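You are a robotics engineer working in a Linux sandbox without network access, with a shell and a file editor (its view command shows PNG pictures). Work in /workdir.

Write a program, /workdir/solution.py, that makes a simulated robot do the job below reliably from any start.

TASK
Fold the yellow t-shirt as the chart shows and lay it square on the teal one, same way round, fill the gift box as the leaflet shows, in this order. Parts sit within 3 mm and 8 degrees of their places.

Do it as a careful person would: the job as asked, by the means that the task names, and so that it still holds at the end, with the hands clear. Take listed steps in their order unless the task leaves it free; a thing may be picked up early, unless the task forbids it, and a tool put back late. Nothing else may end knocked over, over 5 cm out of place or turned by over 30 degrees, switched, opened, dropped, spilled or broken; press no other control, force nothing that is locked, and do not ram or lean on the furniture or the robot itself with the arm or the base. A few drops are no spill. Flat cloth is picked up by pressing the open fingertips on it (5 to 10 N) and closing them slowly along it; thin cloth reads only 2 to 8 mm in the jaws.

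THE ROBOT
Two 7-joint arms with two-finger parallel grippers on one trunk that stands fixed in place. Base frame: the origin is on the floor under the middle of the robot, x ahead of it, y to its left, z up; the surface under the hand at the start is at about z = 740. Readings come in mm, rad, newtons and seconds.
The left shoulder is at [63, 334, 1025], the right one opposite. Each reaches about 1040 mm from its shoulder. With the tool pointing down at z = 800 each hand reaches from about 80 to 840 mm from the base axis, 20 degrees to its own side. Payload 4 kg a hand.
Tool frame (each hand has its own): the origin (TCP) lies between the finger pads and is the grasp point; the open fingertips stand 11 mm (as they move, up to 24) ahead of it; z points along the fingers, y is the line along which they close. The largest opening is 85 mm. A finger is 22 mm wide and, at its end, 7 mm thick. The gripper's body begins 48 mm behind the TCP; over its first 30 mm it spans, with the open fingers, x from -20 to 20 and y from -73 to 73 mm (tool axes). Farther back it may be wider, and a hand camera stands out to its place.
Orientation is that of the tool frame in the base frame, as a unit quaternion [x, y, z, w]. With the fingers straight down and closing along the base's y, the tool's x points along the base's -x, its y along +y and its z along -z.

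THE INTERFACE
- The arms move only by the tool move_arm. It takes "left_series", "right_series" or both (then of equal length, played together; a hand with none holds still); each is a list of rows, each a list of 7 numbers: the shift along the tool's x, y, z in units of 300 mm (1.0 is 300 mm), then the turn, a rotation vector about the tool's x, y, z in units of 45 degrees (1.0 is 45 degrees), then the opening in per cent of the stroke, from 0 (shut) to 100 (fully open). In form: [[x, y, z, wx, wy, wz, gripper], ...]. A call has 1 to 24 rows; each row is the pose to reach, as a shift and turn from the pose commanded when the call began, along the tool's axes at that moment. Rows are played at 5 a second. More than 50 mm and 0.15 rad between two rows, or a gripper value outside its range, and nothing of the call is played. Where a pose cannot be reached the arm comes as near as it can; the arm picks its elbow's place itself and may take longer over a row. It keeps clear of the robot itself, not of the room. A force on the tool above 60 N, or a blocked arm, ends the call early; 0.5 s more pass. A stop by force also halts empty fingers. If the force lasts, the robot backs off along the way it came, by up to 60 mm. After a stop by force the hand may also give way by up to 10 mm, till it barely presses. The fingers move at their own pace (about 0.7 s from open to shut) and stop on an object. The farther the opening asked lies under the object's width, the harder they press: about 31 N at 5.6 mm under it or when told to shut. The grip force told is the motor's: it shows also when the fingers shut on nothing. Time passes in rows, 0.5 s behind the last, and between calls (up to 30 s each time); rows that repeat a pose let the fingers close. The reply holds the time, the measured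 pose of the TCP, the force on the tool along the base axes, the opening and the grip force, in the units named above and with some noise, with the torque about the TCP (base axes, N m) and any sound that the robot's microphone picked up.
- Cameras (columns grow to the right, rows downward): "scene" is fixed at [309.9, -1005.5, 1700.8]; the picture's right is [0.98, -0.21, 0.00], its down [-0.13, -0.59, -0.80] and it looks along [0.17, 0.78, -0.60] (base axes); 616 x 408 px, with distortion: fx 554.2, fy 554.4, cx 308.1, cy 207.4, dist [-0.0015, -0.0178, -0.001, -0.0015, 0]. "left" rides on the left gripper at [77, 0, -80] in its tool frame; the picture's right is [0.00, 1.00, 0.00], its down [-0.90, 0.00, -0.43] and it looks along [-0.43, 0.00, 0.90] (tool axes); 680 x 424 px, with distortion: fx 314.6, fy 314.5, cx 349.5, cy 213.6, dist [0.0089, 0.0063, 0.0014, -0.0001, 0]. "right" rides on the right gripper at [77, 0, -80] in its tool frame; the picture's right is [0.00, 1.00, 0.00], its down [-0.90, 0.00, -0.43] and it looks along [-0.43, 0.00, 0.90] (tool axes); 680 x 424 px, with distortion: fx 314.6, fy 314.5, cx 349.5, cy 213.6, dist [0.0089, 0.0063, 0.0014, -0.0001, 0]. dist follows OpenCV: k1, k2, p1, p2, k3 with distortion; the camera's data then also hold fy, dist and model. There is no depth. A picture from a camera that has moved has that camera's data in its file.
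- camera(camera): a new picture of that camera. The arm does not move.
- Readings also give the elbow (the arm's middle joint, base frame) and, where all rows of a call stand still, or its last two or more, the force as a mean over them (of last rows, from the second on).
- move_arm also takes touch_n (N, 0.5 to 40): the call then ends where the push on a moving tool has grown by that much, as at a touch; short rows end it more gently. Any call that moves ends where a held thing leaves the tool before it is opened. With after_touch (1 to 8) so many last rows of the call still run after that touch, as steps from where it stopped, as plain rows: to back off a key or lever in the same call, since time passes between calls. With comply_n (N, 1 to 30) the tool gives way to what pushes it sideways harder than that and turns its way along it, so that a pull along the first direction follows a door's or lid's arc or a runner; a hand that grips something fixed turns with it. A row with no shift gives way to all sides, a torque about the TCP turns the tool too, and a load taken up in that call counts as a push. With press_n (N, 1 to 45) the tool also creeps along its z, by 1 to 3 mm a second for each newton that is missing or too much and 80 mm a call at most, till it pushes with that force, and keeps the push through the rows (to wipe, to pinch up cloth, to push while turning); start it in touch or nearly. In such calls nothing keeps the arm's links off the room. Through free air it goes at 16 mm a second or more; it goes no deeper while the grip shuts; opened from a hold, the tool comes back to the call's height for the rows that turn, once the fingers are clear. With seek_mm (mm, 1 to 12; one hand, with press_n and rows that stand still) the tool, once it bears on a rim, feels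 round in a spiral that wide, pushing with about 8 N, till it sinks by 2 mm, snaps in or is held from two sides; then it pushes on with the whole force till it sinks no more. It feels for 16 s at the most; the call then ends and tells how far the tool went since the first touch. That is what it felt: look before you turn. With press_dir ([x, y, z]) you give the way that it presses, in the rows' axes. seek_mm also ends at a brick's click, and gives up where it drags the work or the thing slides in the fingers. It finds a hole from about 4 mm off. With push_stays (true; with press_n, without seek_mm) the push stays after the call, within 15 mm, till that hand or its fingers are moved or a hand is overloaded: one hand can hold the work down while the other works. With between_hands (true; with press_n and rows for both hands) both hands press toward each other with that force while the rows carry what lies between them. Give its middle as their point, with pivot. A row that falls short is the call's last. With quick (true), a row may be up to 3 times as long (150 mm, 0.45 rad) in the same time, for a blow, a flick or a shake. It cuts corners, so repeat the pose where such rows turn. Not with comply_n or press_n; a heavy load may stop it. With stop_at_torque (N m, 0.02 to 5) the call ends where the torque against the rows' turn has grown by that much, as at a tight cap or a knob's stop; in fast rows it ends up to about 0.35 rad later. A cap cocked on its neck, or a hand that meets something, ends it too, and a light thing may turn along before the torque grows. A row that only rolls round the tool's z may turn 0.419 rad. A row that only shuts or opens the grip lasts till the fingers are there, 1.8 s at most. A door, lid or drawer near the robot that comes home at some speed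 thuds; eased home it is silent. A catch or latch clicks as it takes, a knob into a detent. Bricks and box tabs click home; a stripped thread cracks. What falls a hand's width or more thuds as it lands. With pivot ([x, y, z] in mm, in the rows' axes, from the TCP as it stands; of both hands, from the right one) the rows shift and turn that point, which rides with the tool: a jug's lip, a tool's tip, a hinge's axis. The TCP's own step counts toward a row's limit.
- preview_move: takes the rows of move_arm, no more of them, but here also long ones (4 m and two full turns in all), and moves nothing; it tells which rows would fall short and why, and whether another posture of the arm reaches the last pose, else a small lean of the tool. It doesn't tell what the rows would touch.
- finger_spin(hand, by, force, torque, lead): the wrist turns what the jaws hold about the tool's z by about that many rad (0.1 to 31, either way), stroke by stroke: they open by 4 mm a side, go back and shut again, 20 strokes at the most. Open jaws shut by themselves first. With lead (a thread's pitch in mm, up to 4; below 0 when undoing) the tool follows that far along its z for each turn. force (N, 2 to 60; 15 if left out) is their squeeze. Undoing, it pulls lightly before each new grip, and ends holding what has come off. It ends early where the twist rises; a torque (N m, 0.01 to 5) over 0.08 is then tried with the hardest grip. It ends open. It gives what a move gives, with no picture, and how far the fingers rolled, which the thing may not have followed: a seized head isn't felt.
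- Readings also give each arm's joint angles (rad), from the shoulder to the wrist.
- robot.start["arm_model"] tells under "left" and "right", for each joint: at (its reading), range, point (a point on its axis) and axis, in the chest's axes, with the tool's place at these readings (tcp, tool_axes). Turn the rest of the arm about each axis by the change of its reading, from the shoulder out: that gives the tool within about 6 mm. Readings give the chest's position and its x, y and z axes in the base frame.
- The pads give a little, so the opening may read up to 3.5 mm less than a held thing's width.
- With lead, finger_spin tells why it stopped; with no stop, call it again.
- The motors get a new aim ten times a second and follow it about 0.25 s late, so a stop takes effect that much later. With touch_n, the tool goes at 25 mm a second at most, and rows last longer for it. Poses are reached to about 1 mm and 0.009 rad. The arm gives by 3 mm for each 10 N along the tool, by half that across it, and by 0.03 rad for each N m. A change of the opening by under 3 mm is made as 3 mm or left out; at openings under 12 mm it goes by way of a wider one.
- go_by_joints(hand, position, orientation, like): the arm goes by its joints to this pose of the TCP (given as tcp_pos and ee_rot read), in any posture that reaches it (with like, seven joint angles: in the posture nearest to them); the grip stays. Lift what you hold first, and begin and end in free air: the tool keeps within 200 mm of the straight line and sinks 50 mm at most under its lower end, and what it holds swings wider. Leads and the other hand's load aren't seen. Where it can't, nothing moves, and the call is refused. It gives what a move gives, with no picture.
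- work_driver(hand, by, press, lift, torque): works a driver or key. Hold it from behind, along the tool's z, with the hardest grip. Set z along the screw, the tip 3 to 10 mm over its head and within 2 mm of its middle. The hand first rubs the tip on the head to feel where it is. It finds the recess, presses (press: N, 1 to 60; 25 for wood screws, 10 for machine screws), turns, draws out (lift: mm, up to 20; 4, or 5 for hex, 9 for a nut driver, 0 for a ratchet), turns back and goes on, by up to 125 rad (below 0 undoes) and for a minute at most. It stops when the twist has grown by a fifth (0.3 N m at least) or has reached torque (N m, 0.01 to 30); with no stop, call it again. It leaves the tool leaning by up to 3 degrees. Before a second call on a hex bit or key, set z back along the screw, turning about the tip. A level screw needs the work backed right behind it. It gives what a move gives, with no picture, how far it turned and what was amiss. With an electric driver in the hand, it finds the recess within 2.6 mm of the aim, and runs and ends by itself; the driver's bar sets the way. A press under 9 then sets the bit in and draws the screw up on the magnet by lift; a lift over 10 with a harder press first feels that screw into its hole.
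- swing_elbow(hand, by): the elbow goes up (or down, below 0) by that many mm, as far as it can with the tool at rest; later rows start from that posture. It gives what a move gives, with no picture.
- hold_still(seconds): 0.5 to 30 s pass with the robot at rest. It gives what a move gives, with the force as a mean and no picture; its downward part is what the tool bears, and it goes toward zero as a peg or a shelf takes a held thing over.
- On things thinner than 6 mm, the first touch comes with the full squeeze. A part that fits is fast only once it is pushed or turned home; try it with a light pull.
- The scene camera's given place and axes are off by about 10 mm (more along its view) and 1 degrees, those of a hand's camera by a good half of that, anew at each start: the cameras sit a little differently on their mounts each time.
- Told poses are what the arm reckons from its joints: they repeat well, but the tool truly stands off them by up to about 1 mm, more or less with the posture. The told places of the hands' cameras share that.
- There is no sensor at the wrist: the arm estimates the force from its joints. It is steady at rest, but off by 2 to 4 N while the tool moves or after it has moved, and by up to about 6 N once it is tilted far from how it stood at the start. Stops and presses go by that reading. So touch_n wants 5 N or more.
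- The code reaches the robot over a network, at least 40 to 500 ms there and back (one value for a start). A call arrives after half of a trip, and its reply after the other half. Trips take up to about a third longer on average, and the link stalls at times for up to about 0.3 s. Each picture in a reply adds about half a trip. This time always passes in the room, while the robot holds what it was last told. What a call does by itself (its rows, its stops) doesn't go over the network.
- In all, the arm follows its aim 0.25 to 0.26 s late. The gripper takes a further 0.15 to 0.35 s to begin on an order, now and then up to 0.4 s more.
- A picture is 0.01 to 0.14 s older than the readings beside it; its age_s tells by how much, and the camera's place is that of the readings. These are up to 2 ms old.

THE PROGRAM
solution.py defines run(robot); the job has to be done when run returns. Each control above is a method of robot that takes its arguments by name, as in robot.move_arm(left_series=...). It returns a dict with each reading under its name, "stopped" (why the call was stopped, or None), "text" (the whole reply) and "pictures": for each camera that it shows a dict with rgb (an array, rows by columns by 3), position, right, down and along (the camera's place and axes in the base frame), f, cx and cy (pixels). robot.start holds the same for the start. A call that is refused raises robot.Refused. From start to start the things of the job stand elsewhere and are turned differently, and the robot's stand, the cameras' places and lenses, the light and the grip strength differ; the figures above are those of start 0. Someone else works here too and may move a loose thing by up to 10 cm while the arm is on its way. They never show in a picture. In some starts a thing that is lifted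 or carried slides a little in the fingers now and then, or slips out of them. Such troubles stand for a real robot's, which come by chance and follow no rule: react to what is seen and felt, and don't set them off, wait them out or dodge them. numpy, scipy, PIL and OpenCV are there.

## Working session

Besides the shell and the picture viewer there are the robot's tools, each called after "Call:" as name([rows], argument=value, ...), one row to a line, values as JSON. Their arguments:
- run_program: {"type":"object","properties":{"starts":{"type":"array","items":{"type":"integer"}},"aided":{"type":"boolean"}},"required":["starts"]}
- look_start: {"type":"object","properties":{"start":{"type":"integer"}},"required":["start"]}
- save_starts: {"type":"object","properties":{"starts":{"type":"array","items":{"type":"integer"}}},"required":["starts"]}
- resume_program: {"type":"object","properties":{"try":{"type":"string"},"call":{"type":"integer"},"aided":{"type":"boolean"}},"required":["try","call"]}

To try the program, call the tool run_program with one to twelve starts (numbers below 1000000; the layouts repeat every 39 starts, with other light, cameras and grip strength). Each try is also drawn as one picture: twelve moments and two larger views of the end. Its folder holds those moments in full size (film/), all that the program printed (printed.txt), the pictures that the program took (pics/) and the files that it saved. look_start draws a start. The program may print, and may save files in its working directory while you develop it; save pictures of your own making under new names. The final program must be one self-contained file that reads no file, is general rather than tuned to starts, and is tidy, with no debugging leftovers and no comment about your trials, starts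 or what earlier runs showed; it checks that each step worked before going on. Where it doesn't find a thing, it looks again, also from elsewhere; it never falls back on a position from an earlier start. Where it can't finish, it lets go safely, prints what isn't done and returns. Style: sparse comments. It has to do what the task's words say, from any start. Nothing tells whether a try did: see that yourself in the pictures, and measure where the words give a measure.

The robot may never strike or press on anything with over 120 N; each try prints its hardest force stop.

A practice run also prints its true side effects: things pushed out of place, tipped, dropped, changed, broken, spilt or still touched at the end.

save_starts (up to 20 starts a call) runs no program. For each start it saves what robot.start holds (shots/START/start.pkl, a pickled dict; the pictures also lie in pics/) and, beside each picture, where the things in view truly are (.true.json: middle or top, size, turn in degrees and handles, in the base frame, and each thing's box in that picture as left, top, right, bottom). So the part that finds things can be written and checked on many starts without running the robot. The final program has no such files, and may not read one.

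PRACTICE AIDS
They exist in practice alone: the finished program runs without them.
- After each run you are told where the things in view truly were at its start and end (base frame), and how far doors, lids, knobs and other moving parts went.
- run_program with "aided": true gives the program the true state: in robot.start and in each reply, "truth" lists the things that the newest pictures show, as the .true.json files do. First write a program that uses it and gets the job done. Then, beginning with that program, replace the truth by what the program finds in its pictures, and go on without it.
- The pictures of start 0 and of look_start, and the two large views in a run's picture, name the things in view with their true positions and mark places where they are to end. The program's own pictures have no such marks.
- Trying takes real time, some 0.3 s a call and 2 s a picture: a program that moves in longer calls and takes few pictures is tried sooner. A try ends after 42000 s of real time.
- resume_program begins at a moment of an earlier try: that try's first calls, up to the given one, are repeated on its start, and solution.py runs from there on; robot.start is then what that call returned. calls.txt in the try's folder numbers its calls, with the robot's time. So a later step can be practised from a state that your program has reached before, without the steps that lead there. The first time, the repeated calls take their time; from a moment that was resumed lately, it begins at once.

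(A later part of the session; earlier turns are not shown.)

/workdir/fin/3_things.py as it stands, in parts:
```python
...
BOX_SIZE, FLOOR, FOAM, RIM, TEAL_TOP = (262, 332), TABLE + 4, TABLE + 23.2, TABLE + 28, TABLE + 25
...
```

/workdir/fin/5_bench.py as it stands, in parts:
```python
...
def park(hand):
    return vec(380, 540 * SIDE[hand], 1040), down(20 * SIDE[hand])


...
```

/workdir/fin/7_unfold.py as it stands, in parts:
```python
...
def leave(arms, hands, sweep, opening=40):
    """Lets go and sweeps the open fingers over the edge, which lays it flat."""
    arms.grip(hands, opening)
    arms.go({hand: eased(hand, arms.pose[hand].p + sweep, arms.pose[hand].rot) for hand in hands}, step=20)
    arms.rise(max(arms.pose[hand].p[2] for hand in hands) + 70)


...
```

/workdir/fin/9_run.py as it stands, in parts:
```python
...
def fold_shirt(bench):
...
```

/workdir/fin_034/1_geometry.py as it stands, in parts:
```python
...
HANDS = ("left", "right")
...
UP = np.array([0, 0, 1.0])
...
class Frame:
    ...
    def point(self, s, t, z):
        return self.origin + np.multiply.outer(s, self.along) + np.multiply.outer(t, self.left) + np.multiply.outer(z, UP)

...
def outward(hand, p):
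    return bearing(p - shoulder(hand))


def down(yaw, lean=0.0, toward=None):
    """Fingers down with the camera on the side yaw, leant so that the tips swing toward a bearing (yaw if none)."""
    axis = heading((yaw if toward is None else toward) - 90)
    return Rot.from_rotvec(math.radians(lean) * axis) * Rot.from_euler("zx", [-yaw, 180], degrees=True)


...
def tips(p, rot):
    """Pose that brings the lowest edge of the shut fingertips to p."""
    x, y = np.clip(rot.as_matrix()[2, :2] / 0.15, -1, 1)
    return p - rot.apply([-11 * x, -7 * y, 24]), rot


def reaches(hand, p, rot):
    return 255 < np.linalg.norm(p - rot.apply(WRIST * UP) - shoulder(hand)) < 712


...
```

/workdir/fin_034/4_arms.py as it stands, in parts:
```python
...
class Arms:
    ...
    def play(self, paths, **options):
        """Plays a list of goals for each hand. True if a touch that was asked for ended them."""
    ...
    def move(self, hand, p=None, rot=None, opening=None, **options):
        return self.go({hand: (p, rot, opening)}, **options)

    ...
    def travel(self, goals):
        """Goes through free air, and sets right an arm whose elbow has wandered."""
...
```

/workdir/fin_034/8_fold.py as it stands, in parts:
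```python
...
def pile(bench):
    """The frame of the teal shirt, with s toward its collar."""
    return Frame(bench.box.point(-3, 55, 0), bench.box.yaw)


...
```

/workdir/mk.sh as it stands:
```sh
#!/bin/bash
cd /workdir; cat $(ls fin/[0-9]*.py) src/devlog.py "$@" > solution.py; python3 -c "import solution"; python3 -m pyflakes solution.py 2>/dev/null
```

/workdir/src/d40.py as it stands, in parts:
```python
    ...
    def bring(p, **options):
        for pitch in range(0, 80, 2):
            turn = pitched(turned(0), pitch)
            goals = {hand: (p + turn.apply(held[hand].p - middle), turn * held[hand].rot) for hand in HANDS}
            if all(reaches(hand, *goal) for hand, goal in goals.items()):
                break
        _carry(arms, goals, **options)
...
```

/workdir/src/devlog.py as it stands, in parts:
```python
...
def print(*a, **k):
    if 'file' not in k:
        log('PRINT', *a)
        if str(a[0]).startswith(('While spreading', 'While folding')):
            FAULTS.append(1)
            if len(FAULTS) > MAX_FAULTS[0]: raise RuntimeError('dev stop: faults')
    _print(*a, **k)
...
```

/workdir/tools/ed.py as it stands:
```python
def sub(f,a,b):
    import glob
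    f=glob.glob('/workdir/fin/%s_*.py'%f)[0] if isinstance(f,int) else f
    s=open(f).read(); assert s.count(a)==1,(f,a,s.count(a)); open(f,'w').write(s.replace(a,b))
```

```bash
cd /workdir && cat fin/8_*.py fin/9_*.py; cat src/devlog.py; cat tools/t15.py
```

```text
# Folding

TEAL_SIZE = (229, 189)


def arc(grip, end, rot, n, rise):
    """Poses along the arc that turns the gripped edge over, flattened by rise so that the crease stays down."""
    start, turn = grip.p + grip.slide, (rot * grip.rot.inv()).as_rotvec()
    way, height = at(end - start, 0), end[2] - start[2]
    size = (way @ way + height ** 2) / (2 * np.linalg.norm(way))
    poses = []
    for f in np.arange(1, n + 1) / n:
        angle = f * (math.pi - math.asin(height / size))
        z = max(size * math.sin(angle) * (1 - (1 - rise) * math.sin(math.pi * f)), 6)
        poses.append(tips(start + unit(way) * size * (1 - math.cos(angle)) + z * UP, Rot.from_rotvec(f * turn) * grip.rot))
    return poses


def follow(arms, plans):
    arms.play({hand: [(*pose, 0) for pose in plan.path] for hand, plan in plans.items()})
    check_hold(arms, plans)


def crease(view, shirt, k, low, high):
    """How far out from the middle the crease on one side lies, or None where it is hidden."""
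    s, t = np.mgrid[low:high:2, 40:160]
    grid = shirt.point(s, k * t, TABLE + 10)
    yellow, bare = (view.sample(image, grid) > 0.5 for image in (view.colour(*YELLOW), view.table()))
    edges = [t[0, last] for row, beyond in zip(yellow, bare) if row.any()
             for last in [np.flatnonzero(row)[-1]] if beyond[last + 3:last + 9].sum() > 3]
    return float(np.median(edges)) if len(edges) > 5 else None


def peel(grip, way, rot, lead):
    """Poses that roll the gripped edge over, keeping low, in step with another edge that has lead millimetres to go."""
    start, turn, length = grip.p + grip.slide, (rot * grip.rot.inv()).as_rotvec(), np.linalg.norm(way)
    poses = []
    for f in np.arange(1, 15) / 14:
        gone = max(length - (1 - f) * max(lead, length), 0)
        z = min(6 + 7 * math.sqrt(gone), 36, 26 + (length - gone) / 3)
        poses.append(tips(start + unit(way) * gone + z * UP, Rot.from_rotvec(f * turn) * grip.rot))
    return poses


def fold_side(bench, shirt, k):
    arms, inward, hem = bench.arms, -k * shirt.left, shirt.end(1)
    aims = {"left": (77, hem - 60, hem - 8), "right": (93, -160, -60)}
    s, t = shirt.border(1, k, -150, -60)
    sleeve = shirt.point(s, uniform_filter1d(t, 15), CLOTH)
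    lead = 2 * (np.abs(t).max() - 50 - aims["right"][0])

    def grip(hand, rot):
        if hand == "left":
            return corner_grip(shirt, k, rot)
        line = closing_line(rot, inward)
        return Grip(sleeve[np.argmin(sleeve @ (line + 2 * inward))] + 14 * unit(line + 2 * inward), rot, 15 * line * (line @ inward))

    def plan(hand, cost, rot):
        taken = grip(hand, rot)
        slack = 20 if hand == "left" else 68 - 30 * (closing_line(rot, inward) @ inward) ** 2
        last = down(posture(hand, taken.p, rot)[0], 38, shirt.yaw + 90) if hand == "right" and k < 0 else rot
        way = max(2 * (abs(shirt.local(taken.p + taken.slide)[1]) - aims[hand][0]) - slack, 40)
        return Plan(cost, taken, peel(taken, way * inward, last, lead))

    ends = {hand: grip(hand, down(shirt.yaw)).p for hand in HANDS}
    plans = choose(arms, {hand: [plan(hand, *stance) for stance in stances(hand, [p, p + 160 * inward + 40 * UP], shirt.yaw + 90)]
                          for hand, p in ends.items()})
    pinch(arms, shirt, plans, force=0)
    follow(arms, plans)
    for _ in range(3):
        seen = {hand: crease(arms.look(hand), shirt, k, *aims[hand][1:]) for hand in HANDS}
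        errors = {hand: t - aims[hand][0] for hand, t in seen.items() if t and t > aims[hand][0] + 2}
        if not errors:
            break
        carry(arms, {hand: (arms.pose[hand].p + inward * min(1.8 * error, 50),) for hand, error in errors.items()}, step=15, wait=1)
    leave(arms, HANDS, 40 * inward - 8 * UP, 30)


def fold_hem(bench, shirt):
    arms, back, middle = bench.arms, -shirt.along, shirt.edge[:, 0].min() + 225

    def plan(hand, cost, rot):
        grip = corner_grip(shirt, SIDE[hand], rot, TABLE + 0.5)
        s, t = shirt.local(grip.p + grip.slide)
        flap = s - middle - 18 - 20 * (closing_line(rot, back) @ shirt.left) ** 2
        return Plan(cost, grip, arc(grip, shirt.point(middle - flap, t + 2 * SIDE[hand], TABLE + 50), splayed(hand, down(posture(hand, grip.p, rot)[0]), 12), 16, 0.75))

    plans = choose(arms, {hand: [plan(hand, *stance) for stance in stances(hand, [corner_grip(shirt, k, down(0)).p], shirt.yaw + 15 * k)]
                          for hand, k in SIDE.items()})
    pinch(arms, shirt, plans, force=0)
    follow(arms, plans)
    leave(arms, HANDS, 45 * back - 6 * UP)


def pile(bench):
    """The frame of the teal shirt, with s toward its collar."""
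    return Frame(bench.box.point(-3, 55, 0), bench.box.yaw)


def turn_over(bench, packet, teal):
    """Lifts the packet by its fold, and lays it face up on the teal shirt from the far edge toward the robot."""
    arms, length = bench.arms, packet.end(1) - packet.edge[:, 0].min()
    for splay in range(14, 33, 3):
        grips = {hand: corner_grip(packet, k, splayed(hand, down(packet.yaw + 90), splay), TABLE + 8) for hand, k in SIDE.items()}
        if all(reaches(hand, *tips(grip.p + 45 * UP, grip.rot)) for hand, grip in grips.items()):
            break
    pinch(arms, packet, choose(arms, {hand: [Plan(0, grip, [])] for hand, grip in grips.items()}), 46)
    middle, held = np.mean([fingertips(arms, hand) for hand in HANDS], 0), dict(arms.pose)

    def bring(p, yaw, **options):
        for pitch in range(0, 80, 2):
            turn = pitched(turned(yaw - packet.yaw), pitch)
            goals = {hand: (p + turn.apply(held[hand].p - middle), turn * held[hand].rot) for hand in HANDS}
            if all(reaches(hand, *goal) for hand, goal in goals.items()):
                break
        carry(arms, goals, **options)

    bring(middle + 130 * UP - 50 * packet.along, packet.yaw, step=35)
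    bring(at(middle, TABLE + 330) - 90 * packet.along, packet.yaw, step=35)
    bring(teal.point(-10, 0, TEAL_TOP + length + 70), teal.yaw)
    bring(teal.point(120, 0, TEAL_TOP + length + 3), teal.yaw, wait=3)
    for f in (0.5, 1):
        bring(teal.point(120 - 203 * f, 0, TEAL_TOP + length + 3 - (length - 27) * f), teal.yaw, step=25)
    leave(arms, HANDS, 6 * UP - 45 * teal.along)


# The job

def find_shirt(bench):
    for y in (0, -250, 200):
        try:
            shirt = overlook(bench, vec(bench.front + 310, bench.line + y, TABLE))
            return shirt if np.abs(shirt.edge).max() < Outline.SPAN - 5 else overlook(bench, shirt.middle)
        except Fault:
            continue
    raise Fault("the yellow shirt was not found")


def take_off_box(bench, shirt):
    """Brings a shirt that lies badly on the teal one back to the table."""
    arms, teal = bench.arms, pile(bench)
    shirt = Outline(shirt.view, teal.origin, teal.yaw, TEAL_TOP + 10)
    places = [p for s in range(-70, 71, 35) for t in (-50, 0, 50) if shirt.covers(vec(s, t)) for p in [shirt.point(s, t, TEAL_TOP + 4)]]
    p = min(places, key=lambda p: np.linalg.norm(p - shirt.middle))
    arms.travel({"left": park("left")})
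    pinch(arms, shirt, choose(arms, {"right": [Plan(cost, Grip(p, rot, np.zeros(3)), []) for cost, rot in stances("right", [p], 90)]}), 70)
    arms.rise(1200)
    put_down(bench)


def next_hold(bench, shirt, toward, any_sleeve):
    """A place on the outline and its inward bearing: a flat sleeve, else the tip toward a point, else the likeliest cuff."""
    gathered, flat = ([cuff for cuff in shirt.cuffs(*size) if bench.support(cuff[1]) == TABLE] for size in CUFFS)
    if not gathered:
        raise Fault("the shirt does not lie on the table")
    misfit, middle, inward = min(flat, key=lambda cuff: cuff[0])
    if any_sleeve and misfit < 0.3:
        return min((middle + 25 * heading(inward + turn) for turn in (90, -90)), key=lambda p: np.linalg.norm(p - shirt.middle)), inward
    return min(gathered, key=lambda cuff: cuff[0] if toward is None else np.linalg.norm(cuff[1] - toward))[1:]


def spread(bench):
    """Works the shirt till it lies flat and face down with its hem on the far side. Returns its outline."""
    arms, draws, tip = bench.arms, 0, None
    for _ in range(12):
        try:
            shirt, toward, tip = find_shirt(bench), tip, None
            body = shirt.body()
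            flat = bool(body) and body.flat()
            if flat and body.print_area() < 600:
                return body
            if body and not flat and draws < 3:
                draws += 1
                lay_by_hem(bench, body)
            elif shirt.covers(shirt.local(pile(bench).point(*np.mgrid[-70:71:35, -50:51:50], 0))).sum() > 2:
                take_off_box(bench, shirt)
            else:
                draws, shirt = 0, shirt if np.ptp(shirt.edge, axis=0).max() > 330 else overlook(bench, shirt.middle, 1080)
                hang_up(arms, shirt, *next_hold(bench, shirt, body.point(-60, -300, TABLE) if flat else toward, not flat))
                catch_tip(arms)
                tip = lay_by_tips(bench)
        except Fault as fault:
            print("While spreading the shirt:", fault)
            put_down(bench)
    raise Fault("the shirt could not be spread out")


def persist(bench, step):
    """Does a step, and again if its grip was missed."""
    for _ in range(2):
        try:
            return step()
        except Missed as fault:
            print("While folding the shirt:", fault)
            put_down(bench)
    return step()


def fold_shirt(bench):
    body = spread(bench)

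    def seen(s, z, level, *bounds):
        """The outline from over s, if its left edge, its right edge and its length lie within their bounds."""
        shirt = Outline(overlook(bench, body.point(s, 0, 0), z).view, body.origin, body.yaw, TABLE + level)
        measures = shirt.edge[:, 1].max(), -shirt.edge[:, 1].min(), np.ptp(shirt.edge[:, 0])
        if not all(low < measure < high for measure, (low, high) in zip(measures, bounds)):
            raise Fault("the shirt does not lie as it should")
        return shirt

    out, tucked, whole, halved = (170, 300), (50, 135), (390, 490), (185, 280)
    persist(bench, lambda: fold_side(bench, seen(0, 1370, 4, out, out, whole), 1))
    persist(bench, lambda: fold_side(bench, seen(0, 1370, 8, tucked, out, whole), -1))
    persist(bench, lambda: fold_hem(bench, seen(0, 1370, 8, tucked, tucked, whole)))
    persist(bench, lambda: turn_over(bench, seen(-110, 1150, 14, tucked, tucked, halved), pile(bench)))


def overhang(bench):
    """By how much the folded shirt's edges or size miss those of the teal one, at the worst."""
    arms, teal = bench.arms, pile(bench)
    arms.travel({"left": park("left"), "right": (*gaze(teal.point(-60, 0, 1130), teal.point(0, 0, TEAL_TOP)), 100)})
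    shirt = Outline(arms.look("right"), teal.origin, teal.yaw, TEAL_TOP + 20)
    edges = np.array([shirt.edge.max(0), -shirt.edge.min(0)]) - np.divide(TEAL_SIZE, 2)
    return float(max(np.abs(edges).max(), np.abs(edges.sum(0)).max()))


def pack_shirt(bench):
    for _ in range(3):
        try:
            clear_table(bench)
            fold_shirt(bench)
            if overhang(bench) > 25:
                raise Fault("the shirt does not lie square on the teal one")
            return
        except Fault as fault:
            print("While folding the shirt:", fault)
            put_down(bench)
    raise Fault("the shirt could not be folded")


def run(robot):
    arms, remaining, undone = Arms(robot), list(PARTS), ["the shirt is not folded neatly on the teal one"]
    try:
        bench = Bench(arms)
        pack_shirt(bench)
        undone.clear()
        fill_box(bench, remaining)
    except (Fault, robot.Refused) as fault:
        print("Stopped:", fault)
    try:
        arms.unload()
        arms.travel({hand: park(hand) for hand in HANDS})
    except (Fault, robot.Refused) as fault:
        print("While drawing back:", fault)
    undone += ["the %s is not in its pocket" % part.name for part in remaining]
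    print("Not done: " + "; ".join(undone) if undone else "Done.")


# ---- development logging ----
import time, pickle, os
T0 = time.time()
SAVED = []
def log(*a):
    with open('log.txt', 'a') as f:
        print(*[np.round(x, 1).tolist() if isinstance(x, np.ndarray) else round(float(x), 2) if isinstance(x, (float, np.floating)) else x for x in a], file=f)
_print = print
def print(*a, **k):
    if 'file' not in k:
        log('PRINT', *a)
        if str(a[0]).startswith(('While spreading', 'While folding')):
            FAULTS.append(1)
            if len(FAULTS) > MAX_FAULTS[0]: raise RuntimeError('dev stop: faults')
    _print(*a, **k)
FAULTS = []; MAX_FAULTS = [2]; MAX_TIME = [4000]
def caller():
    import sys
    f = sys._getframe(2); out = []
    while f and len(out) < 2:
        if f.f_code.co_name not in ('go', 'move', 'shift', 'grip', 'look', 'wrapped', '<listcomp>', '<dictcomp>', 'play', 'picture'): out.append('%s:%d' % (f.f_code.co_name, f.f_lineno))
        f = f.f_back
    return '<'.join(out)
LAST = {}; CALLS = [0]; TRUTH = {}
class Spy:
    def __init__(self, robot):
        self.robot, self.start, self.Refused = robot, robot.start, robot.Refused
        for t in robot.start.get('truth', []): TRUTH[t['name']] = t
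    def __getattr__(self, name):
        def wrapped(**k):
            if time.time() - T0 > MAX_TIME[0]: raise RuntimeError('dev stop: time')
            try:
                r = getattr(self.robot, name)(**k)
            except self.Refused as e:
                log('REFUSED', name, caller(), str(e)[:200]); raise
            CALLS[0] += 1
            LAST.update({x: r[x] for x in r if x.startswith(('left_', 'right_', 'time_s'))})
            for t in r.get('truth', []): TRUTH[t['name']] = t
            if name == 'preview_move':
                log(CALLS[0], 'preview', r['text'][:160].replace('\n', ' ')); return r
            s = '%d t%.0f r%.0f %s %s' % (CALLS[0], LAST.get('time_s', 0), time.time() - T0, name[:4], caller())
            if name == 'camera':
                p = dict(r['pictures'][k['camera']]); p['rgb'] = cv2.imencode('.png', p['rgb'])[1]
                os.makedirs('cap', exist_ok=True)
                pickle.dump((k['camera'], caller(), p, r.get('truth'), dict(LAST)), open('cap/%03d.pkl' % CALLS[0], 'wb'))
                log(s, k['camera']); return r
            for h in HANDS:
                if h + '_series' in k or k.get('hand') == h:
                    s += ' | %s %s F%s w%.1f g%.0f' % (h[0], np.round(r[h + '_tcp_pos'], 1).tolist(), np.round(r[h + '_contact_force']).astype(int).tolist(), r[h + '_gripper_width'], r[h + '_grasp_force'])
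                    s += ' e%.0f' % r[h + '_elbow'][2]
                    if r[h + '_elbow'][2] < 1000: s += ' !!LOW'
            extra = [l for l in r['text'].split('\n') if l and not l.startswith(('left_', 'right_', 'time_s', 'chest', 'left joints', 'right joints'))]
            if r['stopped'] or 'out of reach' in r['text'] or 'seek_mm' in k or 'sound' in r['text']: s += ' !! %s' % ' / '.join(extra)[:400]
            log(s)
            return r
        return wrapped
def traced(name, show):
    f = globals()[name]
    def wrapped(*a, **k):
        r = f(*a, **k); log('   ', name, *show(r, *a)); return r
    globals()[name] = wrapped
def _true(part):
    t = [t for n, t in TRUTH.items() if part.name in n]
    return np.array(t[0]['centre']) if t else np.zeros(3)
traced('find_part', lambda r, v, part, *a: (part.name, r[0] and r[0].p, 'err', r[0] and r[0].p - _true(part), r[0] and standing(r[0]), r[1]))
traced('fit_box', lambda r, *a: (r[0].origin, r[0].yaw, r[1]))
traced('find_box', lambda r, *a: (r.origin, r.yaw) if r else (None,))
traced('mount_error', lambda r, *a: (np.degrees(r[:3]), r[3:]))
# the whole cloth pipeline on canned pictures
exec(open('/workdir/tools/mock.py').read())
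import re
Outline.change=lambda *a:0
crease=lambda *a:None
def lowest_tip(arms):
    for a in VIEWS: arms.move('right',*side_view(a))
    return vec(590,280,1130)
_ov=overlook; _ch=choose; CH=[]
def choose(*a):
    r=_ch(*a); CH.append(' '.join('%s%d/%d'%(h[0],posture(h,p.grip.p,p.grip.rot)[0],round(math.degrees(np.linalg.norm(posture(h,p.grip.p,p.grip.rot)[1])))) for h,p in r.items())); return r
def test(run,bx,by,dx=0,dy=0,quiet=True):
    L=open(f'/workdir/runs/{run}/log.txt').read()
    front,line=[float(x) for x in re.search(r'front (\S+) end \S+ line (\S+)',L).groups()]
    m,arms,b=world(bx,by,quiet); ns=[v.n for v in caps(run,'overlook')]
    arms.optics=pickle.load(open(f'/workdir/runs/{run}/optics.pkl','rb'))
    seq=iter(enumerate(ns)); CH.clear()
    def overlook(bench,*a,**k):
        i,n=next(seq)
        m.pic=moved(raw(run,n),vec(b.front-front+(i>2)*(dx+np.clip(725-b.front,450,500)-485),b.line-line+dy,0)); return _ov(bench,*a,**k)
    globals()['overlook']=overlook
    try: fold_shirt(b)
    except Fault as f: CH.append('FAULT '+str(f))
    print(bx,by,dx,dy,' | '.join(CH[1:]))
if __name__=='__main__':
    for bx,bys in ((670,(-380,-30)),(720,(-30,)),(770,(-280,-80))):
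        for by in bys:
            test('030_start12',bx,by); test('030_start0',bx,by,15,15)
```

```bash
cd /workdir && cat > /tmp/e.py <<'EOF'
exec(open('/workdir/tools/ed.py').read())
sub(8, '''    bring(teal.point(120, 0, TEAL_TOP + length + 3), teal.yaw, wait=3)
    for f in (0.5, 1):
        bring(teal.point(120 - 203 * f, 0, TEAL_TOP + length + 3 - (length - 27) * f), teal.yaw, step=25)
    leave(arms, HANDS, 6 * UP - 45 * teal.along)
''', '''    bring(teal.point(130, 0, TEAL_TOP + length - 5), teal.yaw, wait=3)
    for f in (0.5, 1):
        bring(teal.point(130 - 213 * f, 0, TEAL_TOP + length - 5 - (length - 35) * f), teal.yaw, step=25)
    leave(arms, HANDS, 6 * UP - 45 * teal.along)


def pat(bench):
    """Pats the folded shirt flat, from its collar toward the robot."""
    arms, teal = bench.arms, pile(bench)
    spots, yaw = [teal.point(s, t, TEAL_TOP) for s in (50, 10, -30, -80) for t in (40, -40)], outward("right", teal.origin) / 2
    rot = down(yaw, next((lean for lean in range(0, 60, 3) if reaches("right", *tips(spots[0] + 90 * UP, down(yaw, lean)))), 60))
    arms.travel({"left": park("left")})
    arms.move("right", *tips(spots[0] + 90 * UP, rot), 45)
    for p in spots:
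        arms.move("right", *tips(p + 55 * UP, rot))
        arms.play({"right": [(*tips(p + z * UP, rot), 45) for z in (30, 12, 12, 35, 55)]})
''')
sub(9, '''            fold_shirt(bench)
''', '''            fold_shirt(bench)
            pat(bench)
''')
EOF
python3 /tmp/e.py; ./mk.sh src/devfull.py; cat tools/mock.py; ls runs | tail -8
```

```text
exec(open('/workdir/tools/cap.py').read().split("import os\nif __name__")[0])
class Mock:
    class Refused(Exception): pass
    def __init__(s):
        s.start=pickle.load(open('/workdir/shots/0/start.pkl','rb')); s.st=dict(s.start); s.pic=None; s.quiet=False
    def rows(s,k):
        out={}
        for h in HANDS:
            if h+'_series' in k:
                p,r=s.arms.pose[h]; out[h]=[(p+r.apply(np.array(x[:3])*300), r*Rot.from_rotvec(np.array(x[3:6])*math.pi/4)) for x in k[h+'_series']]
                assert len(out[h])<=24
        return out
    def preview_move(s,**k):
        ok=all(240<np.linalg.norm(p-r.apply(WRIST*UP)-shoulder(h))<733 for h,path in s.rows(k).items() for p,r in path)
        return {'text':'every row is in reach' if ok else 'no'}
    def move_arm(s,**k):
        R=s.rows(k); name='<'.join(f.name for f in __import__('traceback').extract_stack()[::-1] if f.name not in('move_arm','play','go','move','shift','<module>'))
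        for h,path in R.items():
            last=s.arms.pose[h]
            for p,r in path:
                if np.linalg.norm(p-last[0])>50 or (last[1].inv()*r).magnitude()>0.15: print('  LONG ROW',name,h,np.linalg.norm(p-last[0]),(last[1].inv()*r).magnitude())
                d=np.linalg.norm(p-r.apply(WRIST*UP)-shoulder(h))
                if not 250<d<728: print('  REACH',name,h,p,round(d))
                last=(p,r)
            s.st[h+'_tcp_pos']=last[0]; s.st[h+'_ee_rot']=last[1].as_quat(); s.st[h+'_gripper_width']=max(3,0.85*k[h+'_series'][-1][6]); s.st[h+'_grasp_force']=30; s.st[h+'_joint angles']=[0]*7
        n=len(next(iter(R.values())))
        g=min(gap(*[R[h][i] if h in R else s.arms.pose[h] for h in HANDS]) for i in range(n))
        if g<30: print('  GAP',name,round(g))
        if not s.quiet: print(name,n,[(h[0],R[h][-1][0].round().tolist(),round(posture(h,*R[h][-1])[0]),round(math.degrees(np.linalg.norm(posture(h,*R[h][-1])[1])))) for h in R],'gap',round(g))
        s.st.update(stopped=None,text=''); return dict(s.st)
    def camera(s,camera): return {'pictures':{camera:s.pic}}
def world(bx,by,quiet=False):
    m=Mock(); m.quiet=quiet; arms=Arms(m); m.arms=arms
    b=Bench.__new__(Bench); b.arms=arms; b.box=Frame((bx,by),0); b.front=bx-470; b.end=by+730; b.line=float(np.clip(250,by+363,b.end-250))
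    arms.pose={h:Pose(*b_[:2]) for h,b_ in {'left':gaze(vec(560,b.line,1370),vec(600,b.line,740)),'right':(vec(b.front+220,b.line-400,1040),down(40))}.items()}
    return m,arms,b
def moved(pic,by):
    p=dict(pic); p['position']=np.array(p['position'])+by; return p
def raw(run,n):
    p=pickle.load(open(f'/workdir/runs/{run}/cap/{n:03d}.pkl','rb'))[2]; p['rgb']=cv2.imdecode(p['rgb'],1); return p
035_start68
036_start68
037_start68
038_start44
038_start54
039_start54
040_start54
041_start54
```

```bash
cd /workdir && sed -i 's/    try: fold_shirt(b)$/    try: fold_shirt(b); pat(b); CH.append("pat %d" % round(math.degrees(np.linalg.norm(posture("right",*arms.pose["right"])[1]))))/' tools/t15.py && time python3 tools/t15.py
```

```text
670 -380 0 0 l-61/0 r58/0 | l0/0 r44/44 | l0/12 r0/0 | l89/24 r29/12 | l89/14 r89/14 | pat 0
670 -380 15 15 l-57/0 r62/0 | l0/24 r29/48 | l0/12 r0/0 | l89/24 r29/12 | l89/14 r89/14 | pat 0
670 -30 0 0 l-61/0 r58/4 | l0/24 r59/52 | l0/0 r0/12 | l104/12 r29/36 | l89/14 r89/14 | pat 15
670 -30 15 15 l-57/0 r62/16 | l0/12 r59/56 | l0/12 r0/24 | l104/12 r29/40 | l89/14 r89/14 | pat 15
720 -30 0 0 l-61/0 r58/12 | l0/12 r59/56 | l0/0 r0/28 | l104/12 r29/40 | l89/14 r89/14 | pat 24
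720 -30 15 15 l-57/0 r62/24 | l0/12 r59/56 | l0/12 r0/28 | l104/12 r29/44 | l89/20 r89/20 | pat 24
770 -280 0 0 l-61/0 r58/4 | l0/28 r44/44 | l0/12 r0/12 | l104/12 r29/28 | l89/14 r89/14 | pat 18
770 -280 15 15 l-57/0 r62/16 | l0/20 r44/44 | l0/12 r0/24 | l104/12 r29/28 | l89/14 r89/14 | pat 18
770 -80 0 0 l-61/0 r58/16 | l0/24 r59/44 | l0/4 r0/16 | l104/12 r29/36 | l89/14 r89/14 | pat 27
770 -80 15 15 l-57/0 r62/24 | l0/16 r59/48 | l0/8 r0/28 | l104/16 r29/40 | l89/14 r89/14 | pat 27
real	0m33.405s
user	0m31.608s
sys	0m2.462s
```

```bash
cd /workdir && ls runs | sed -n '/^02[6-9]\|^03\|^04/p' | tr '\n' ' '; cat tools/final.py tools/seats.py; python3 - <<'EOF'
import json,glob
for s in range(39):
    f=sorted(glob.glob(f'/workdir/shots/{s}/**/*scene*.true.json',recursive=True))
    if not f: print(s,'-'); continue
    T=json.load(open(f[0]))
    T=T if isinstance(T,list) else T.get('things',T)
    b=[t for t in T if 'gift' in t['name'] and 'box' in t['name']]
    print(s,[ (t['name'],[round(x) for x in t.get('centre',t.get('top',[0]))]) for t in b][:1])
EOF
```

```text
026_start12 026_start15 026_start3 026_start5 027_start12 027_start15 027_start3 027_start5 028_start3 029_start0 029_start12 029_start23 029_start29 030_start0 030_start12 030_start23 030_start29 031_start29 032_start29 033_start29 033_start41 033_start46 033_start48 033_start62 033_start74 034_start44 034_start54 034_start61 034_start63 034_start67 034_start68 035_start68 036_start68 037_start68 038_start44 038_start54 039_start54 040_start54 041_start54 exec(open('/workdir/tools/cap.py').read().split("import os\nif __name__")[0])
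def final(run,key='final_looks'):
    vs=caps(run,key); top=[v for v in vs if v.hand=='right'][-1]; side=[v for v in vs if v.hand=='left'][-1:]
    c=np.array(top.truth['folded teal t-shirt']['centre'] if 'folded teal t-shirt' in top.truth else np.array(top.truth['gift box']['centre'])+(-3,55,0))
    o=Outline(top,c,0,780)
    print(run,'L',[round(o.side(1,s,6)) for s in (-85,-40,0,40,70)],'R',[round(o.side(-1,s,6)) for s in (-85,-40,0,40,70)],'near',[round(o.end(-1,t,8)) for t in (60,0,-60)],'far',[round(o.end(1,t,8)) for t in (70,0,-70)],'box',o.edge.min(0),o.edge.max(0))
    S,T=np.mgrid[150:-150:-1.0,130:-130:-1.0]
    im=top.sample(top.rgb,o.point(S,T,780)).copy(); cv2.rectangle(im,(130-94,150-114),(130+94,150+114),(0,0,255),1)
    return np.vstack([im]+[cv2.resize(v.rgb[60:290,210:510],(260,200),interpolation=cv2.INTER_AREA) for v in side])
ims=[];lab=[]
for run in sorted(glob.glob('/workdir/runs/%s_*'%sys.argv[1])):
    try: ims.append(final(os.path.basename(run))); lab.append(run.split('_')[-1])
    except Exception as e: print(run,repr(e))
show(ims,min(6,len(ims)),lab,1.0)
import re,sys,glob
for f in sorted(sum([glob.glob('/workdir/runs/%s_*/log.txt'%a) for a in sys.argv[1:]],[])):
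    L=open(f).read().split('\n'); out=[]; z0=w=g=None; fits=[]; zs=[]
    for l in L:
        m=re.search(r'move (\w+):\d+<(\w+).*?\| [rl] \[(\S+), (\S+), (\S+)\] F\[.*?\] w(\S+) g(\S+)',l)
        if 'fit_box [' in l:
            k=re.search(r'\[(\S+), (\S+), \S+\] (\S+) (\d+)',l); fits.append('%s,%s(%s)'%(k[1][1:],k[2][-4:],k[4]))
        if not m: continue
        if m[1]=='grasp' and float(m[7])>0: z0,w,g=float(m[5]),m[6],m[7]; fits=[]; zs=[]
        if m[2]=='seat' or (m[1]=='seat' and zs): zs.append('%.0f'%(float(m[5])-z0-6))
        if m[1]=='let_go' and zs: out.append('w%s g%s %s z%s'%(w[:2],g,' '.join(fits),'>'.join(zs))); zs=[]
    print(f.split('/')[-2],' | '.join(out))
0 [('gift box', [720, -130, 754])]
1 [('gift box', [670, -130, 754])]
2 [('gift box', [770, -180, 754])]
3 [('gift box', [720, -230, 754])]
4 [('gift box', [720, -130, 754])]
5 [('gift box', [770, -280, 754])]
6 [('gift box', [720, -230, 754])]
7 [('gift box', [670, -180, 754])]
8 [('gift box', [720, -130, 754])]
9 [('gift box', [720, -80, 754])]
10 [('gift box', [720, -80, 754])]
11 [('gift box', [670, -180, 754])]
12 [('gift box', [670, -380, 754])]
13 [('gift box', [770, -180, 754])]
14 [('gift box', [720, -80, 754])]
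15 [('gift box', [670, -30, 754])]
16 [('gift box', [670, -80, 754])]
17 [('gift box', [670, -80, 754])]
18 [('gift box', [720, -130, 754])]
19 [('gift box', [670, -180, 754])]
20 [('gift box', [720, -180, 754])]
21 [('gift box', [670, -130, 754])]
22 []
23 [('gift box', [770, -80, 754])]
24 []
25 [('gift box', [720, -230, 754])]
26 [('gift box', [670, -180, 754])]
27 [('gift box', [720, -130, 754])]
28 []
29 [('gift box', [720, -30, 754])]
30 [('gift box', [670, -80, 754])]
31 [('gift box', [720, -130, 754])]
32 [('gift box', [670, -80, 754])]
33 [('gift box', [670, -180, 754])]
34 [('gift box', [770, -180, 754])]
35 [('gift box', [670, -280, 754])]
36 [('gift box', [670, -180, 754])]
37 [('gift box', [720, -180, 754])]
38 [('gift box', [670, -230, 754])]
```

Call:
run_program(starts=[79,81,88,91,94,112], aided=true)

```text
start 79: the program ran to its end; ended at 649 s after 370 calls; force stops 0; side effects: none; picture: runs/042_start79/film.png
truly, at the start (base frame, mm): yellow t-shirt middle [675.0, 335.0, 761.0], its own corners (two of the hem, then the upper outer ends) [[640.0, 328.0, 750.0], [666.0, 337.0, 741.0], [702.0, 285.0, 741.0], [594.0, 389.0, 741.0]], the middle of its top edge [708.0, 385.0, 743.0], 23% lying open; small glasses case middle [664.0, 143.0, 759.0], turned 55.0 degrees; strap tin middle [478.0, -210.0, 757.0], turned 52.0 degrees; lens mist bottle middle [482.0, -24.0, 783.0], turned -142.0 degrees; sun stick middle [414.0, -4.0, 771.0], turned 82.0 degrees; wipes box middle [557.0, 91.0, 770.0], turned -56.0 degrees; gift box middle [670.0, -130.0, 754.0], turned -90.0 degrees; folded teal t-shirt middle [667.0, -75.0, 754.0], turned -90.0 degrees; blue cloth middle [616.0, -392.0, 762.0], its own corners [[629.0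, -445.0, 740.0], [728.0, -397.0, 740.0], [671.0, -446.0, 771.0], [580.0, -325.0, 740.0]], 20% lying open; gift box leaflet middle [901.0, -120.0, 873.0], turned -90.0 degrees
truly, at the end (base frame, mm): yellow t-shirt middle [657.0, -71.0, 776.0], its own corners (two of the hem, then the upper outer ends) [[735.0, -18.0, 769.0], [740.0, -118.0, 770.0], [690.0, -127.0, 778.0], [697.0, -71.0, 773.0]], the middle of its top edge [779.0, -56.0, 766.0], 30% lying open; small glasses case middle [728.0, -238.0, 765.0], turned 90.0 degrees; strap tin middle [630.0, -212.0, 763.0], turned 36.0 degrees; lens mist bottle middle [630.0, -269.0, 789.0], turned -167.0 degrees; sun stick middle [571.0, -205.0, 777.0], turned 144.0 degrees; wipes box middle [573.0, -262.0, 776.0], turned -90.0 degrees; blue cloth middle [616.0, -392.0, 762.0], its own corners [[629.0, -445.0, 740.0], [728.0, -397.0, 740.0], [671.0, -446.0, 771.0], [580.0, -325.0, 740.0]], 20% lying open
Done.

start 81: the program crashed; ended at 829 s after 396 calls; force stops 0; side effects: none; picture: runs/042_start81/film.png
truly, at the start (base frame, mm): yellow t-shirt middle [701.0, 305.0, 761.0], its own corners (two of the hem, then the upper outer ends) [[668.0, 290.0, 750.0], [691.0, 305.0, 741.0], [738.0, 264.0, 741.0], [609.0, 338.0, 741.0]], the middle of its top edge [720.0, 362.0, 743.0], 22% lying open; small glasses case middle [446.0, -35.0, 759.0], turned -37.0 degrees; strap tin middle [527.0, -340.0, 757.0], turned 36.0 degrees; lens mist bottle middle [551.0, -203.0, 783.0], turned -74.0 degrees; sun stick middle [494.0, -407.0, 771.0], turned -70.0 degrees; wipes box middle [689.0, 61.0, 770.0], turned -51.0 degrees; blue cloth middle [666.0, -492.0, 762.0], its own corners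 [[679.0, -545.0, 740.0], [778.0, -497.0, 740.0], [721.0, -546.0, 771.0], [630.0, -425.0, 740.0]], 20% lying open; gift box middle [720.0, -230.0, 754.0], turned -90.0 degrees; folded teal t-shirt middle [717.0, -175.0, 754.0], turned -90.0 degrees
truly, at the end (base frame, mm): yellow t-shirt middle [705.0, -180.0, 778.0], its own corners (two of the hem, then the upper outer ends) [[791.0, -147.0, 772.0], [796.0, -260.0, 768.0], [713.0, -217.0, 772.0], [701.0, -145.0, 774.0]], the middle of its top edge [822.0, -191.0, 766.0], 28% lying open; small glasses case middle [778.0, -337.0, 765.0], turned -90.0 degrees; strap tin middle [679.0, -311.0, 763.0], turned 23.0 degrees; lens mist bottle middle [680.0, -368.0, 789.0], turned -78.0 degrees; sun stick middle [621.0, -306.0, 777.0], turned 29.0 degrees; wipes box middle [623.0, -362.0, 776.0], turned -90.0 degrees; gift box middle [720.0, -230.0, 754.0], turned -90.0 degrees; folded teal t-shirt middle [717.0, -175.0, 754.0], turned -90.0 degrees; blue cloth middle [666.0, -492.0, 762.0], its own corners [[679.0, -545.0, 740.0], [778.0, -497.0, 740.0], [721.0, -546.0, 771.0], [630.0, -425.0, 740.0]], 20% lying open; gift box leaflet middle [951.0, -220.0, 873.0], turned -90.0 degrees
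Traceback (most recent call last):
  File "solution.py", line 1646, in run
    _run(Spy(robot))
    ~~~~^^^^^^^^^^^^
  File "solution.py", line 1524, in run
    fill_box(bench, remaining)
    ~~~~~~~~^^^^^^^^^^^^^^^^^^
  File "solution.py", line 934, in fill_box
    if insert(bench, part, remaining):
       ~~~~~~^^^^^^^^^^^^^^^^^^^^^^^^
  File "solution.py", line 924, in insert
    let_go(arms, hand, part, 8)
    ~~~~~~^^^^^^^^^^^^^^^^^^^^^
  File "solution.py", line 779, in let_go
    arms.move(hand, p - rot.apply(UP) * (part.size[2] - part.hold + 12), step=15)
    ~~~~~~~~~^^^^^^^^^^^^^^^^^^^^^^^^^^^^^^^^^^^^^^^^^^^^^^^^^^^^^^^^^^^^^^^^^^^^
  File "solution.py", line 559, in move
    return self.go({hand: (p, rot, opening)}, **options)
           ~~~~~~~^^^^^^^^^^^^^^^^^^^^^^^^^^^^^^^^^^^^^^
  File "solution.py", line 555, in go
    return self.play({hand: [(*pose, end[2]) for pose in between(hand, self.pose[hand], end, n)] + [end] * wait
           ~~~~~~~~~^^^^^^^^^^^^^^^^^^^^^^^^^^^^^^^^^^^^^^^^^^^^^^^^^^^^^^^^^^^^^^^^^^^^^^^^^^^^^^^^^^^^^^^^^^^
  File "solution.py", line 536, in play
    self.state = self.robot.move_arm(**self.series(piece), **options)
                 ~~~~~~~~~~~~~~~~~~~^^^^^^^^^^^^^^^^^^^^^^^^^^^^^^^^^
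  File "solution.py", line 1566, in wrapped
    if time.time() - T0 > MAX_TIME[0]: raise RuntimeError('dev stop: time')
                                       ^^^^^^^^^^^^^^^^^^^^^^^^^^^^^^^^^^^^
RuntimeError: dev stop: time

start 88: the program ran to its end; ended at 657 s after 382 calls; force stops 0; side effects: none; picture: runs/042_start88/film.png
truly, at the start (base frame, mm): yellow t-shirt middle [632.0, 412.0, 761.0], its own corners (two of the hem, then the upper outer ends) [[597.0, 405.0, 750.0], [622.0, 414.0, 741.0], [659.0, 363.0, 741.0], [549.0, 465.0, 741.0]], the middle of its top edge [663.0, 463.0, 743.0], 23% lying open; small glasses case middle [470.0, 75.0, 759.0], turned 51.0 degrees; strap tin middle [523.0, -144.0, 757.0], turned 76.0 degrees; lens mist bottle middle [499.0, -277.0, 783.0], turned 179.0 degrees; sun stick middle [456.0, -207.0, 771.0], turned 92.0 degrees; wipes box middle [636.0, 191.0, 770.0], turned 70.0 degrees; gift box middle [720.0, -80.0, 754.0], turned -90.0 degrees
truly, at the end (base frame, mm): yellow t-shirt middle [702.0, -24.0, 777.0], its own corners (two of the hem, then the upper outer ends) [[794.0, 10.0, 775.0], [792.0, -64.0, 770.0], [728.0, -63.0, 775.0], [712.0, -24.0, 769.0]], the middle of its top edge [819.0, -18.0, 766.0], 28% lying open; small glasses case middle [777.0, -186.0, 765.0], turned 90.0 degrees; strap tin middle [680.0, -160.0, 763.0], turned 54.0 degrees; lens mist bottle middle [679.0, -217.0, 789.0], turned -172.0 degrees; sun stick middle [622.0, -155.0, 777.0], turned -133.0 degrees; wipes box middle [622.0, -211.0, 776.0], turned 90.0 degrees; blue cloth middle [666.0, -342.0, 762.0], its own corners [[679.0, -395.0, 740.0], [778.0, -347.0, 740.0], [721.0, -396.0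, 771.0], [630.0, -275.0, 740.0]], 20% lying open
While filling the box: stopped in row 7 (right hand): the held thing left the tool; the commanded pose is now the measured one
While filling the box: stopped in row 6 (right hand): the held thing left the tool; the commanded pose is now the measured one
While filling the box: stopped in row 4 (right hand): the held thing left the tool; the commanded pose is now the measured one
Done.

start 91: the program ran to its end; ended at 550 s after 316 calls; force stops 0; side effects: none; picture: runs/042_start91/film.png
truly, at the start (base frame, mm): yellow t-shirt middle [808.0, 262.0, 761.0], its own corners (two of the hem, then the upper outer ends) [[772.0, 258.0, 750.0], [798.0, 265.0, 741.0], [831.0, 211.0, 741.0], [731.0, 322.0, 741.0]], the middle of its top edge [844.0, 310.0, 743.0], 23% lying open; small glasses case middle [509.0, -186.0, 759.0], turned 12.0 degrees; strap tin middle [453.0, 62.0, 757.0], turned -31.0 degrees; lens mist bottle middle [522.0, -293.0, 783.0], turned 173.0 degrees; sun stick middle [498.0, -342.0, 771.0], turned -150.0 degrees; wipes box middle [643.0, 62.0, 770.0], turned 138.0 degrees; gift box middle [770.0, -180.0, 754.0], turned -90.0 degrees; folded teal t-shirt middle [767.0, -125.0, 754.0], turned -90.0 degrees; blue cloth middle [716.0, -442.0, 762.0], its own corners [[729.0, -495.0, 740.0], [828.0, -447.0, 740.0], [771.0, -496.0, 771.0], [680.0, -375.0, 740.0]], 20% lying open
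truly, at the end (base frame, mm): yellow t-shirt middle [757.0, -127.0, 777.0], its own corners (two of the hem, then the upper outer ends) [[825.0, -101.0, 767.0], [825.0, -194.0, 770.0], [818.0, -154.0, 768.0], [776.0, -69.0, 776.0]], the middle of its top edge [887.0, -130.0, 765.0], 30% lying open; small glasses case middle [829.0, -288.0, 765.0], turned -90.0 degrees; strap tin middle [731.0, -261.0, 763.0], turned -76.0 degrees; lens mist bottle middle [730.0, -318.0, 789.0], turned 139.0 degrees; sun stick middle [672.0, -256.0, 777.0], turned -59.0 degrees; wipes box middle [671.0, -312.0, 776.0], turned 90.0 degrees; blue cloth middle [716.0, -442.0, 762.0], its own corners [[729.0, -495.0, 740.0], [828.0, -447.0, 740.0], [771.0, -496.0, 771.0], [680.0, -375.0, 740.0]], 20% lying open
Done.

start 94: the program ran to its end; ended at 614 s after 294 calls; force stops 0; side effects: none; picture: runs/042_start94/film.png
truly, at the start (base frame, mm): yellow t-shirt middle [570.0, 333.0, 761.0], its own corners (two of the hem, then the upper outer ends) [[534.0, 329.0, 751.0], [561.0, 336.0, 741.0], [593.0, 282.0, 741.0], [492.0, 393.0, 741.0]], the middle of its top edge [606.0, 381.0, 743.0], 22% lying open; small glasses case middle [481.0, 63.0, 759.0], turned -2.0 degrees; strap tin middle [380.0, -28.0, 757.0], turned -139.0 degrees; lens mist bottle middle [497.0, -281.0, 783.0], turned 100.0 degrees; sun stick middle [430.0, -297.0, 771.0], turned -106.0 degrees; wipes box middle [439.0, -121.0, 770.0], turned -151.0 degrees; blue cloth middle [616.0, -342.0, 762.0], its own corners [[629.0, -395.0, 740.0], [728.0, -347.0, 740.0], [671.0, -396.0, 771.0], [580.0, -275.0, 740.0]], 20% lying open; gift box middle [670.0, -80.0, 754.0], turned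 -90.0 degrees; folded teal t-shirt middle [667.0, -25.0, 754.0], turned -90.0 degrees
truly, at the end (base frame, mm): yellow t-shirt middle [657.0, -20.0, 777.0], its own corners (two of the hem, then the upper outer ends) [[729.0, 26.0, 769.0], [724.0, -74.0, 770.0], [705.0, -64.0, 780.0], [710.0, 9.0, 771.0]], the middle of its top edge [786.0, -6.0, 765.0], 30% lying open; small glasses case middle [731.0, -186.0, 765.0], turned -90.0 degrees; strap tin middle [633.0, -161.0, 763.0], turned 177.0 degrees; lens mist bottle middle [632.0, -217.0, 789.0], turned 94.0 degrees; sun stick middle [574.0, -156.0, 777.0], turned -20.0 degrees; wipes box middle [575.0, -211.0, 776.0], turned 90.0 degrees; blue cloth middle [616.0, -342.0, 762.0], its own corners [[629.0, -395.0, 740.0], [728.0, -347.0, 740.0], [671.0, -396.0, 771.0], [580.0, -275.0, 740.0]], 20% lying open
Done.

start 112: the program ran to its end; ended at 629 s after 363 calls; force stops 0; side effects: none; picture: runs/042_start112/film.png
truly, at the start (base frame, mm): yellow t-shirt middle [762.0, 335.0, 761.0], its own corners (two of the hem, then the upper outer ends) [[727.0, 324.0, 750.0], [752.0, 336.0, 741.0], [793.0, 289.0, 741.0], [675.0, 380.0, 741.0]], the middle of its top edge [789.0, 388.0, 743.0], 23% lying open; small glasses case middle [558.0, 91.0, 759.0], turned 93.0 degrees; strap tin middle [588.0, -307.0, 757.0], turned 15.0 degrees; lens mist bottle middle [538.0, -14.0, 783.0], turned 35.0 degrees; sun stick middle [716.0, 52.0, 771.0], turned -106.0 degrees; wipes box middle [443.0, -248.0, 770.0], turned 7.0 degrees
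truly, at the end (base frame, mm): yellow t-shirt middle [756.0, -130.0, 777.0], its own corners (two of the hem, then the upper outer ends) [[824.0, -89.0, 770.0], [823.0, -159.0, 771.0], [807.0, -171.0, 774.0], [779.0, -101.0, 773.0]], the middle of its top edge [889.0, -140.0, 763.0], 30% lying open; small glasses case middle [828.0, -287.0, 765.0], turned 90.0 degrees; strap tin middle [730.0, -261.0, 763.0], turned 12.0 degrees; lens mist bottle middle [730.0, -318.0, 789.0], turned 2.0 degrees; sun stick middle [671.0, -256.0, 777.0], turned 3.0 degrees; wipes box middle [671.0, -312.0, 776.0], turned -90.0 degrees; blue cloth middle [716.0, -442.0, 762.0], its own corners [[729.0, -495.0, 740.0], [828.0, -447.0, 740.0], [771.0, -496.0, 771.0], [680.0, -375.0, 740.0]], 20% lying open
While clearing the table: stopped in row 4 (right hand): the held thing left the tool; the commanded pose is now the measured one
Done.
```

```bash
cd /workdir; rm -f view/a.png; python3 tools/final.py 042; python3 tools/seats.py 042; grep -h "END\|overhang \|PRINT" runs/042_*/log.txt | cut -c1-300
```

```text
042_start112 L [85, 86, 86, 86, 83] R [-90, -90, -96, -100, -100] near [-118, -119, -116] far [111, 115, 122] box [-119. -100.] [131.  88.]
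042_start79 L [85, 93, 101, 102, 101] R [-85, -87, -90, -93, -90] near [-118, -118, -111] far [102, 106, 105] box [-119.  -93.] [116. 103.]
042_start81 L [82, 84, 85, 87, 83] R [-89, -93, -99, -102, -102] near [-113, -118, -113] far [98, 100, 102] box [-118. -103.] [113.  87.]
042_start88 L [87, 90, 94, 101, 102] R [-83, -83, -86, -91, -90] near [-117, -119, -115] far [94, 95, 94] box [-120.  -91.] [108. 102.]
042_start91 L [84, 82, 84, 86, 86] R [-88, -98, -102, -108, -90] near [-112, -119, -118] far [108, 112, 117] box [-119. -110.] [128.  87.]
042_start94 L [94, 95, 98, 101, 101] R [-78, -82, -86, -86, -85] near [-121, -121, -110] far [107, 112, 108] box [-122.  -86.] [126. 101.]
042_start112 w74 g1 69.5,81.1(116) 74.1,80.4(67) z-7 | w74 g1 69.5,81.1(116) 74.1,80.4(67) 69.3,80.8(184) 70.4,80.2(93) z-8 | w74 g1 69.5,81.1(116) 74.1,80.4(67) 69.3,80.8(184) 70.4,80.2(93) 69.3,81.0(121) 69.9,80.7(120) z11 | w74 g1 69.5,81.1(116) 74.1,80.4(67) 69.3,80.8(184) 70.4,80.2(93) 69.3,81.0(121) 69.9,80.7(120) 68.9,81.1(86) 69.5,80.6(98) z6 | w74 g1 69.5,81.1(116) 74.1,80.4(67) 69.3,80.8(184) 70.4,80.2(93) 69.3,81.0(121) 69.9,80.7(120) 68.9,81.1(86) 69.5,80.6(98) 68.5,80.6(114) 68.7,80.2(98) z10
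PRINT While clearing the table: stopped in row 4 (right hand): the held thing left the tool; the commanded pose is now the measured one
END [765.2, -127.3, 0.0] [[111, 86, 7], [-106, 85, 23], [-108, -85, 20], [111, -99, -3]] 797.0 [[58, 38, 5], [57, -31, 6], [41, -43, 9], [13, 26, 8], [123, -12, -2]]
    overhang 17.0
PRINT Done.
END [666.1, -76.2, 0.0] [[107, -89, 4], [93, 107, 7], [-115, 81, 13], [-100, -85, 18]] 798.0 [[68, 58, 4], [73, -41, 5], [23, -50, 13], [30, 5, 8], [112, 20, 1]]
    overhang 7.5
PRINT Done.
END [716.9, -175.3, 0.0] [[103, 75, 6], [-104, 85, 15], [-108, -83, 23], [92, -104, 4]] 797.0 [[74, 28, 7], [79, -84, 3], [-3, -41, 7], [-15, 30, 9], [105, -15, 1]]
    overhang 8.5
END [715.9, -23.8, 0.0] [[90, -90, 2], [86, 103, 12], [-110, 80, 19], [-107, -81, 29]] 797.0 [[78, 33, 10], [76, -40, 5], [12, -39, 10], [-3, 0, 4], [103, 5, 1]]
    overhang 7.5
PRINT While filling the box: stopped in row 7 (right hand): the held thing left the tool; the commanded pose is now the measured one
PRINT While filling the box: stopped in row 6 (right hand): the held thing left the tool; the commanded pose is now the measured one
PRINT While filling the box: stopped in row 4 (right hand): the held thing left the tool; the commanded pose is now the measured one
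PRINT Done.
END [764.7, -126.6, 0.0] [[118, -83, 1], [108, 93, 4], [-103, 83, 15], [-106, -83, 21]] 796.0 [[60, 25, 2], [60, -67, 5], [53, -27, 3], [11, 57, 11], [122, -3, 0]]
    overhang 15.0
PRINT Done.
END [667.3, -23.9, 0.0] [[109, -83, 10], [100, 103, -4], [-116, 85, 21], [-101, -83, 26]] 798.0 [[59, 49, 4], [54, -51, 5], [35, -41, 15], [40, 32, 6], [116, 17, 0]]
    overhang 16.0
PRINT Done.Traceback (most recent call last):
  File "/workdir/tools/seats.py", line 10, in <module>
    if m[2]=='seat' or (m[1]=='seat' and zs): zs.append('%.0f'%(float(m[5])-z0-6))
                                                                ~~~~~~~~~~~^~~
TypeError: unsupported operand type(s) for -: 'float' and 'NoneType'
```

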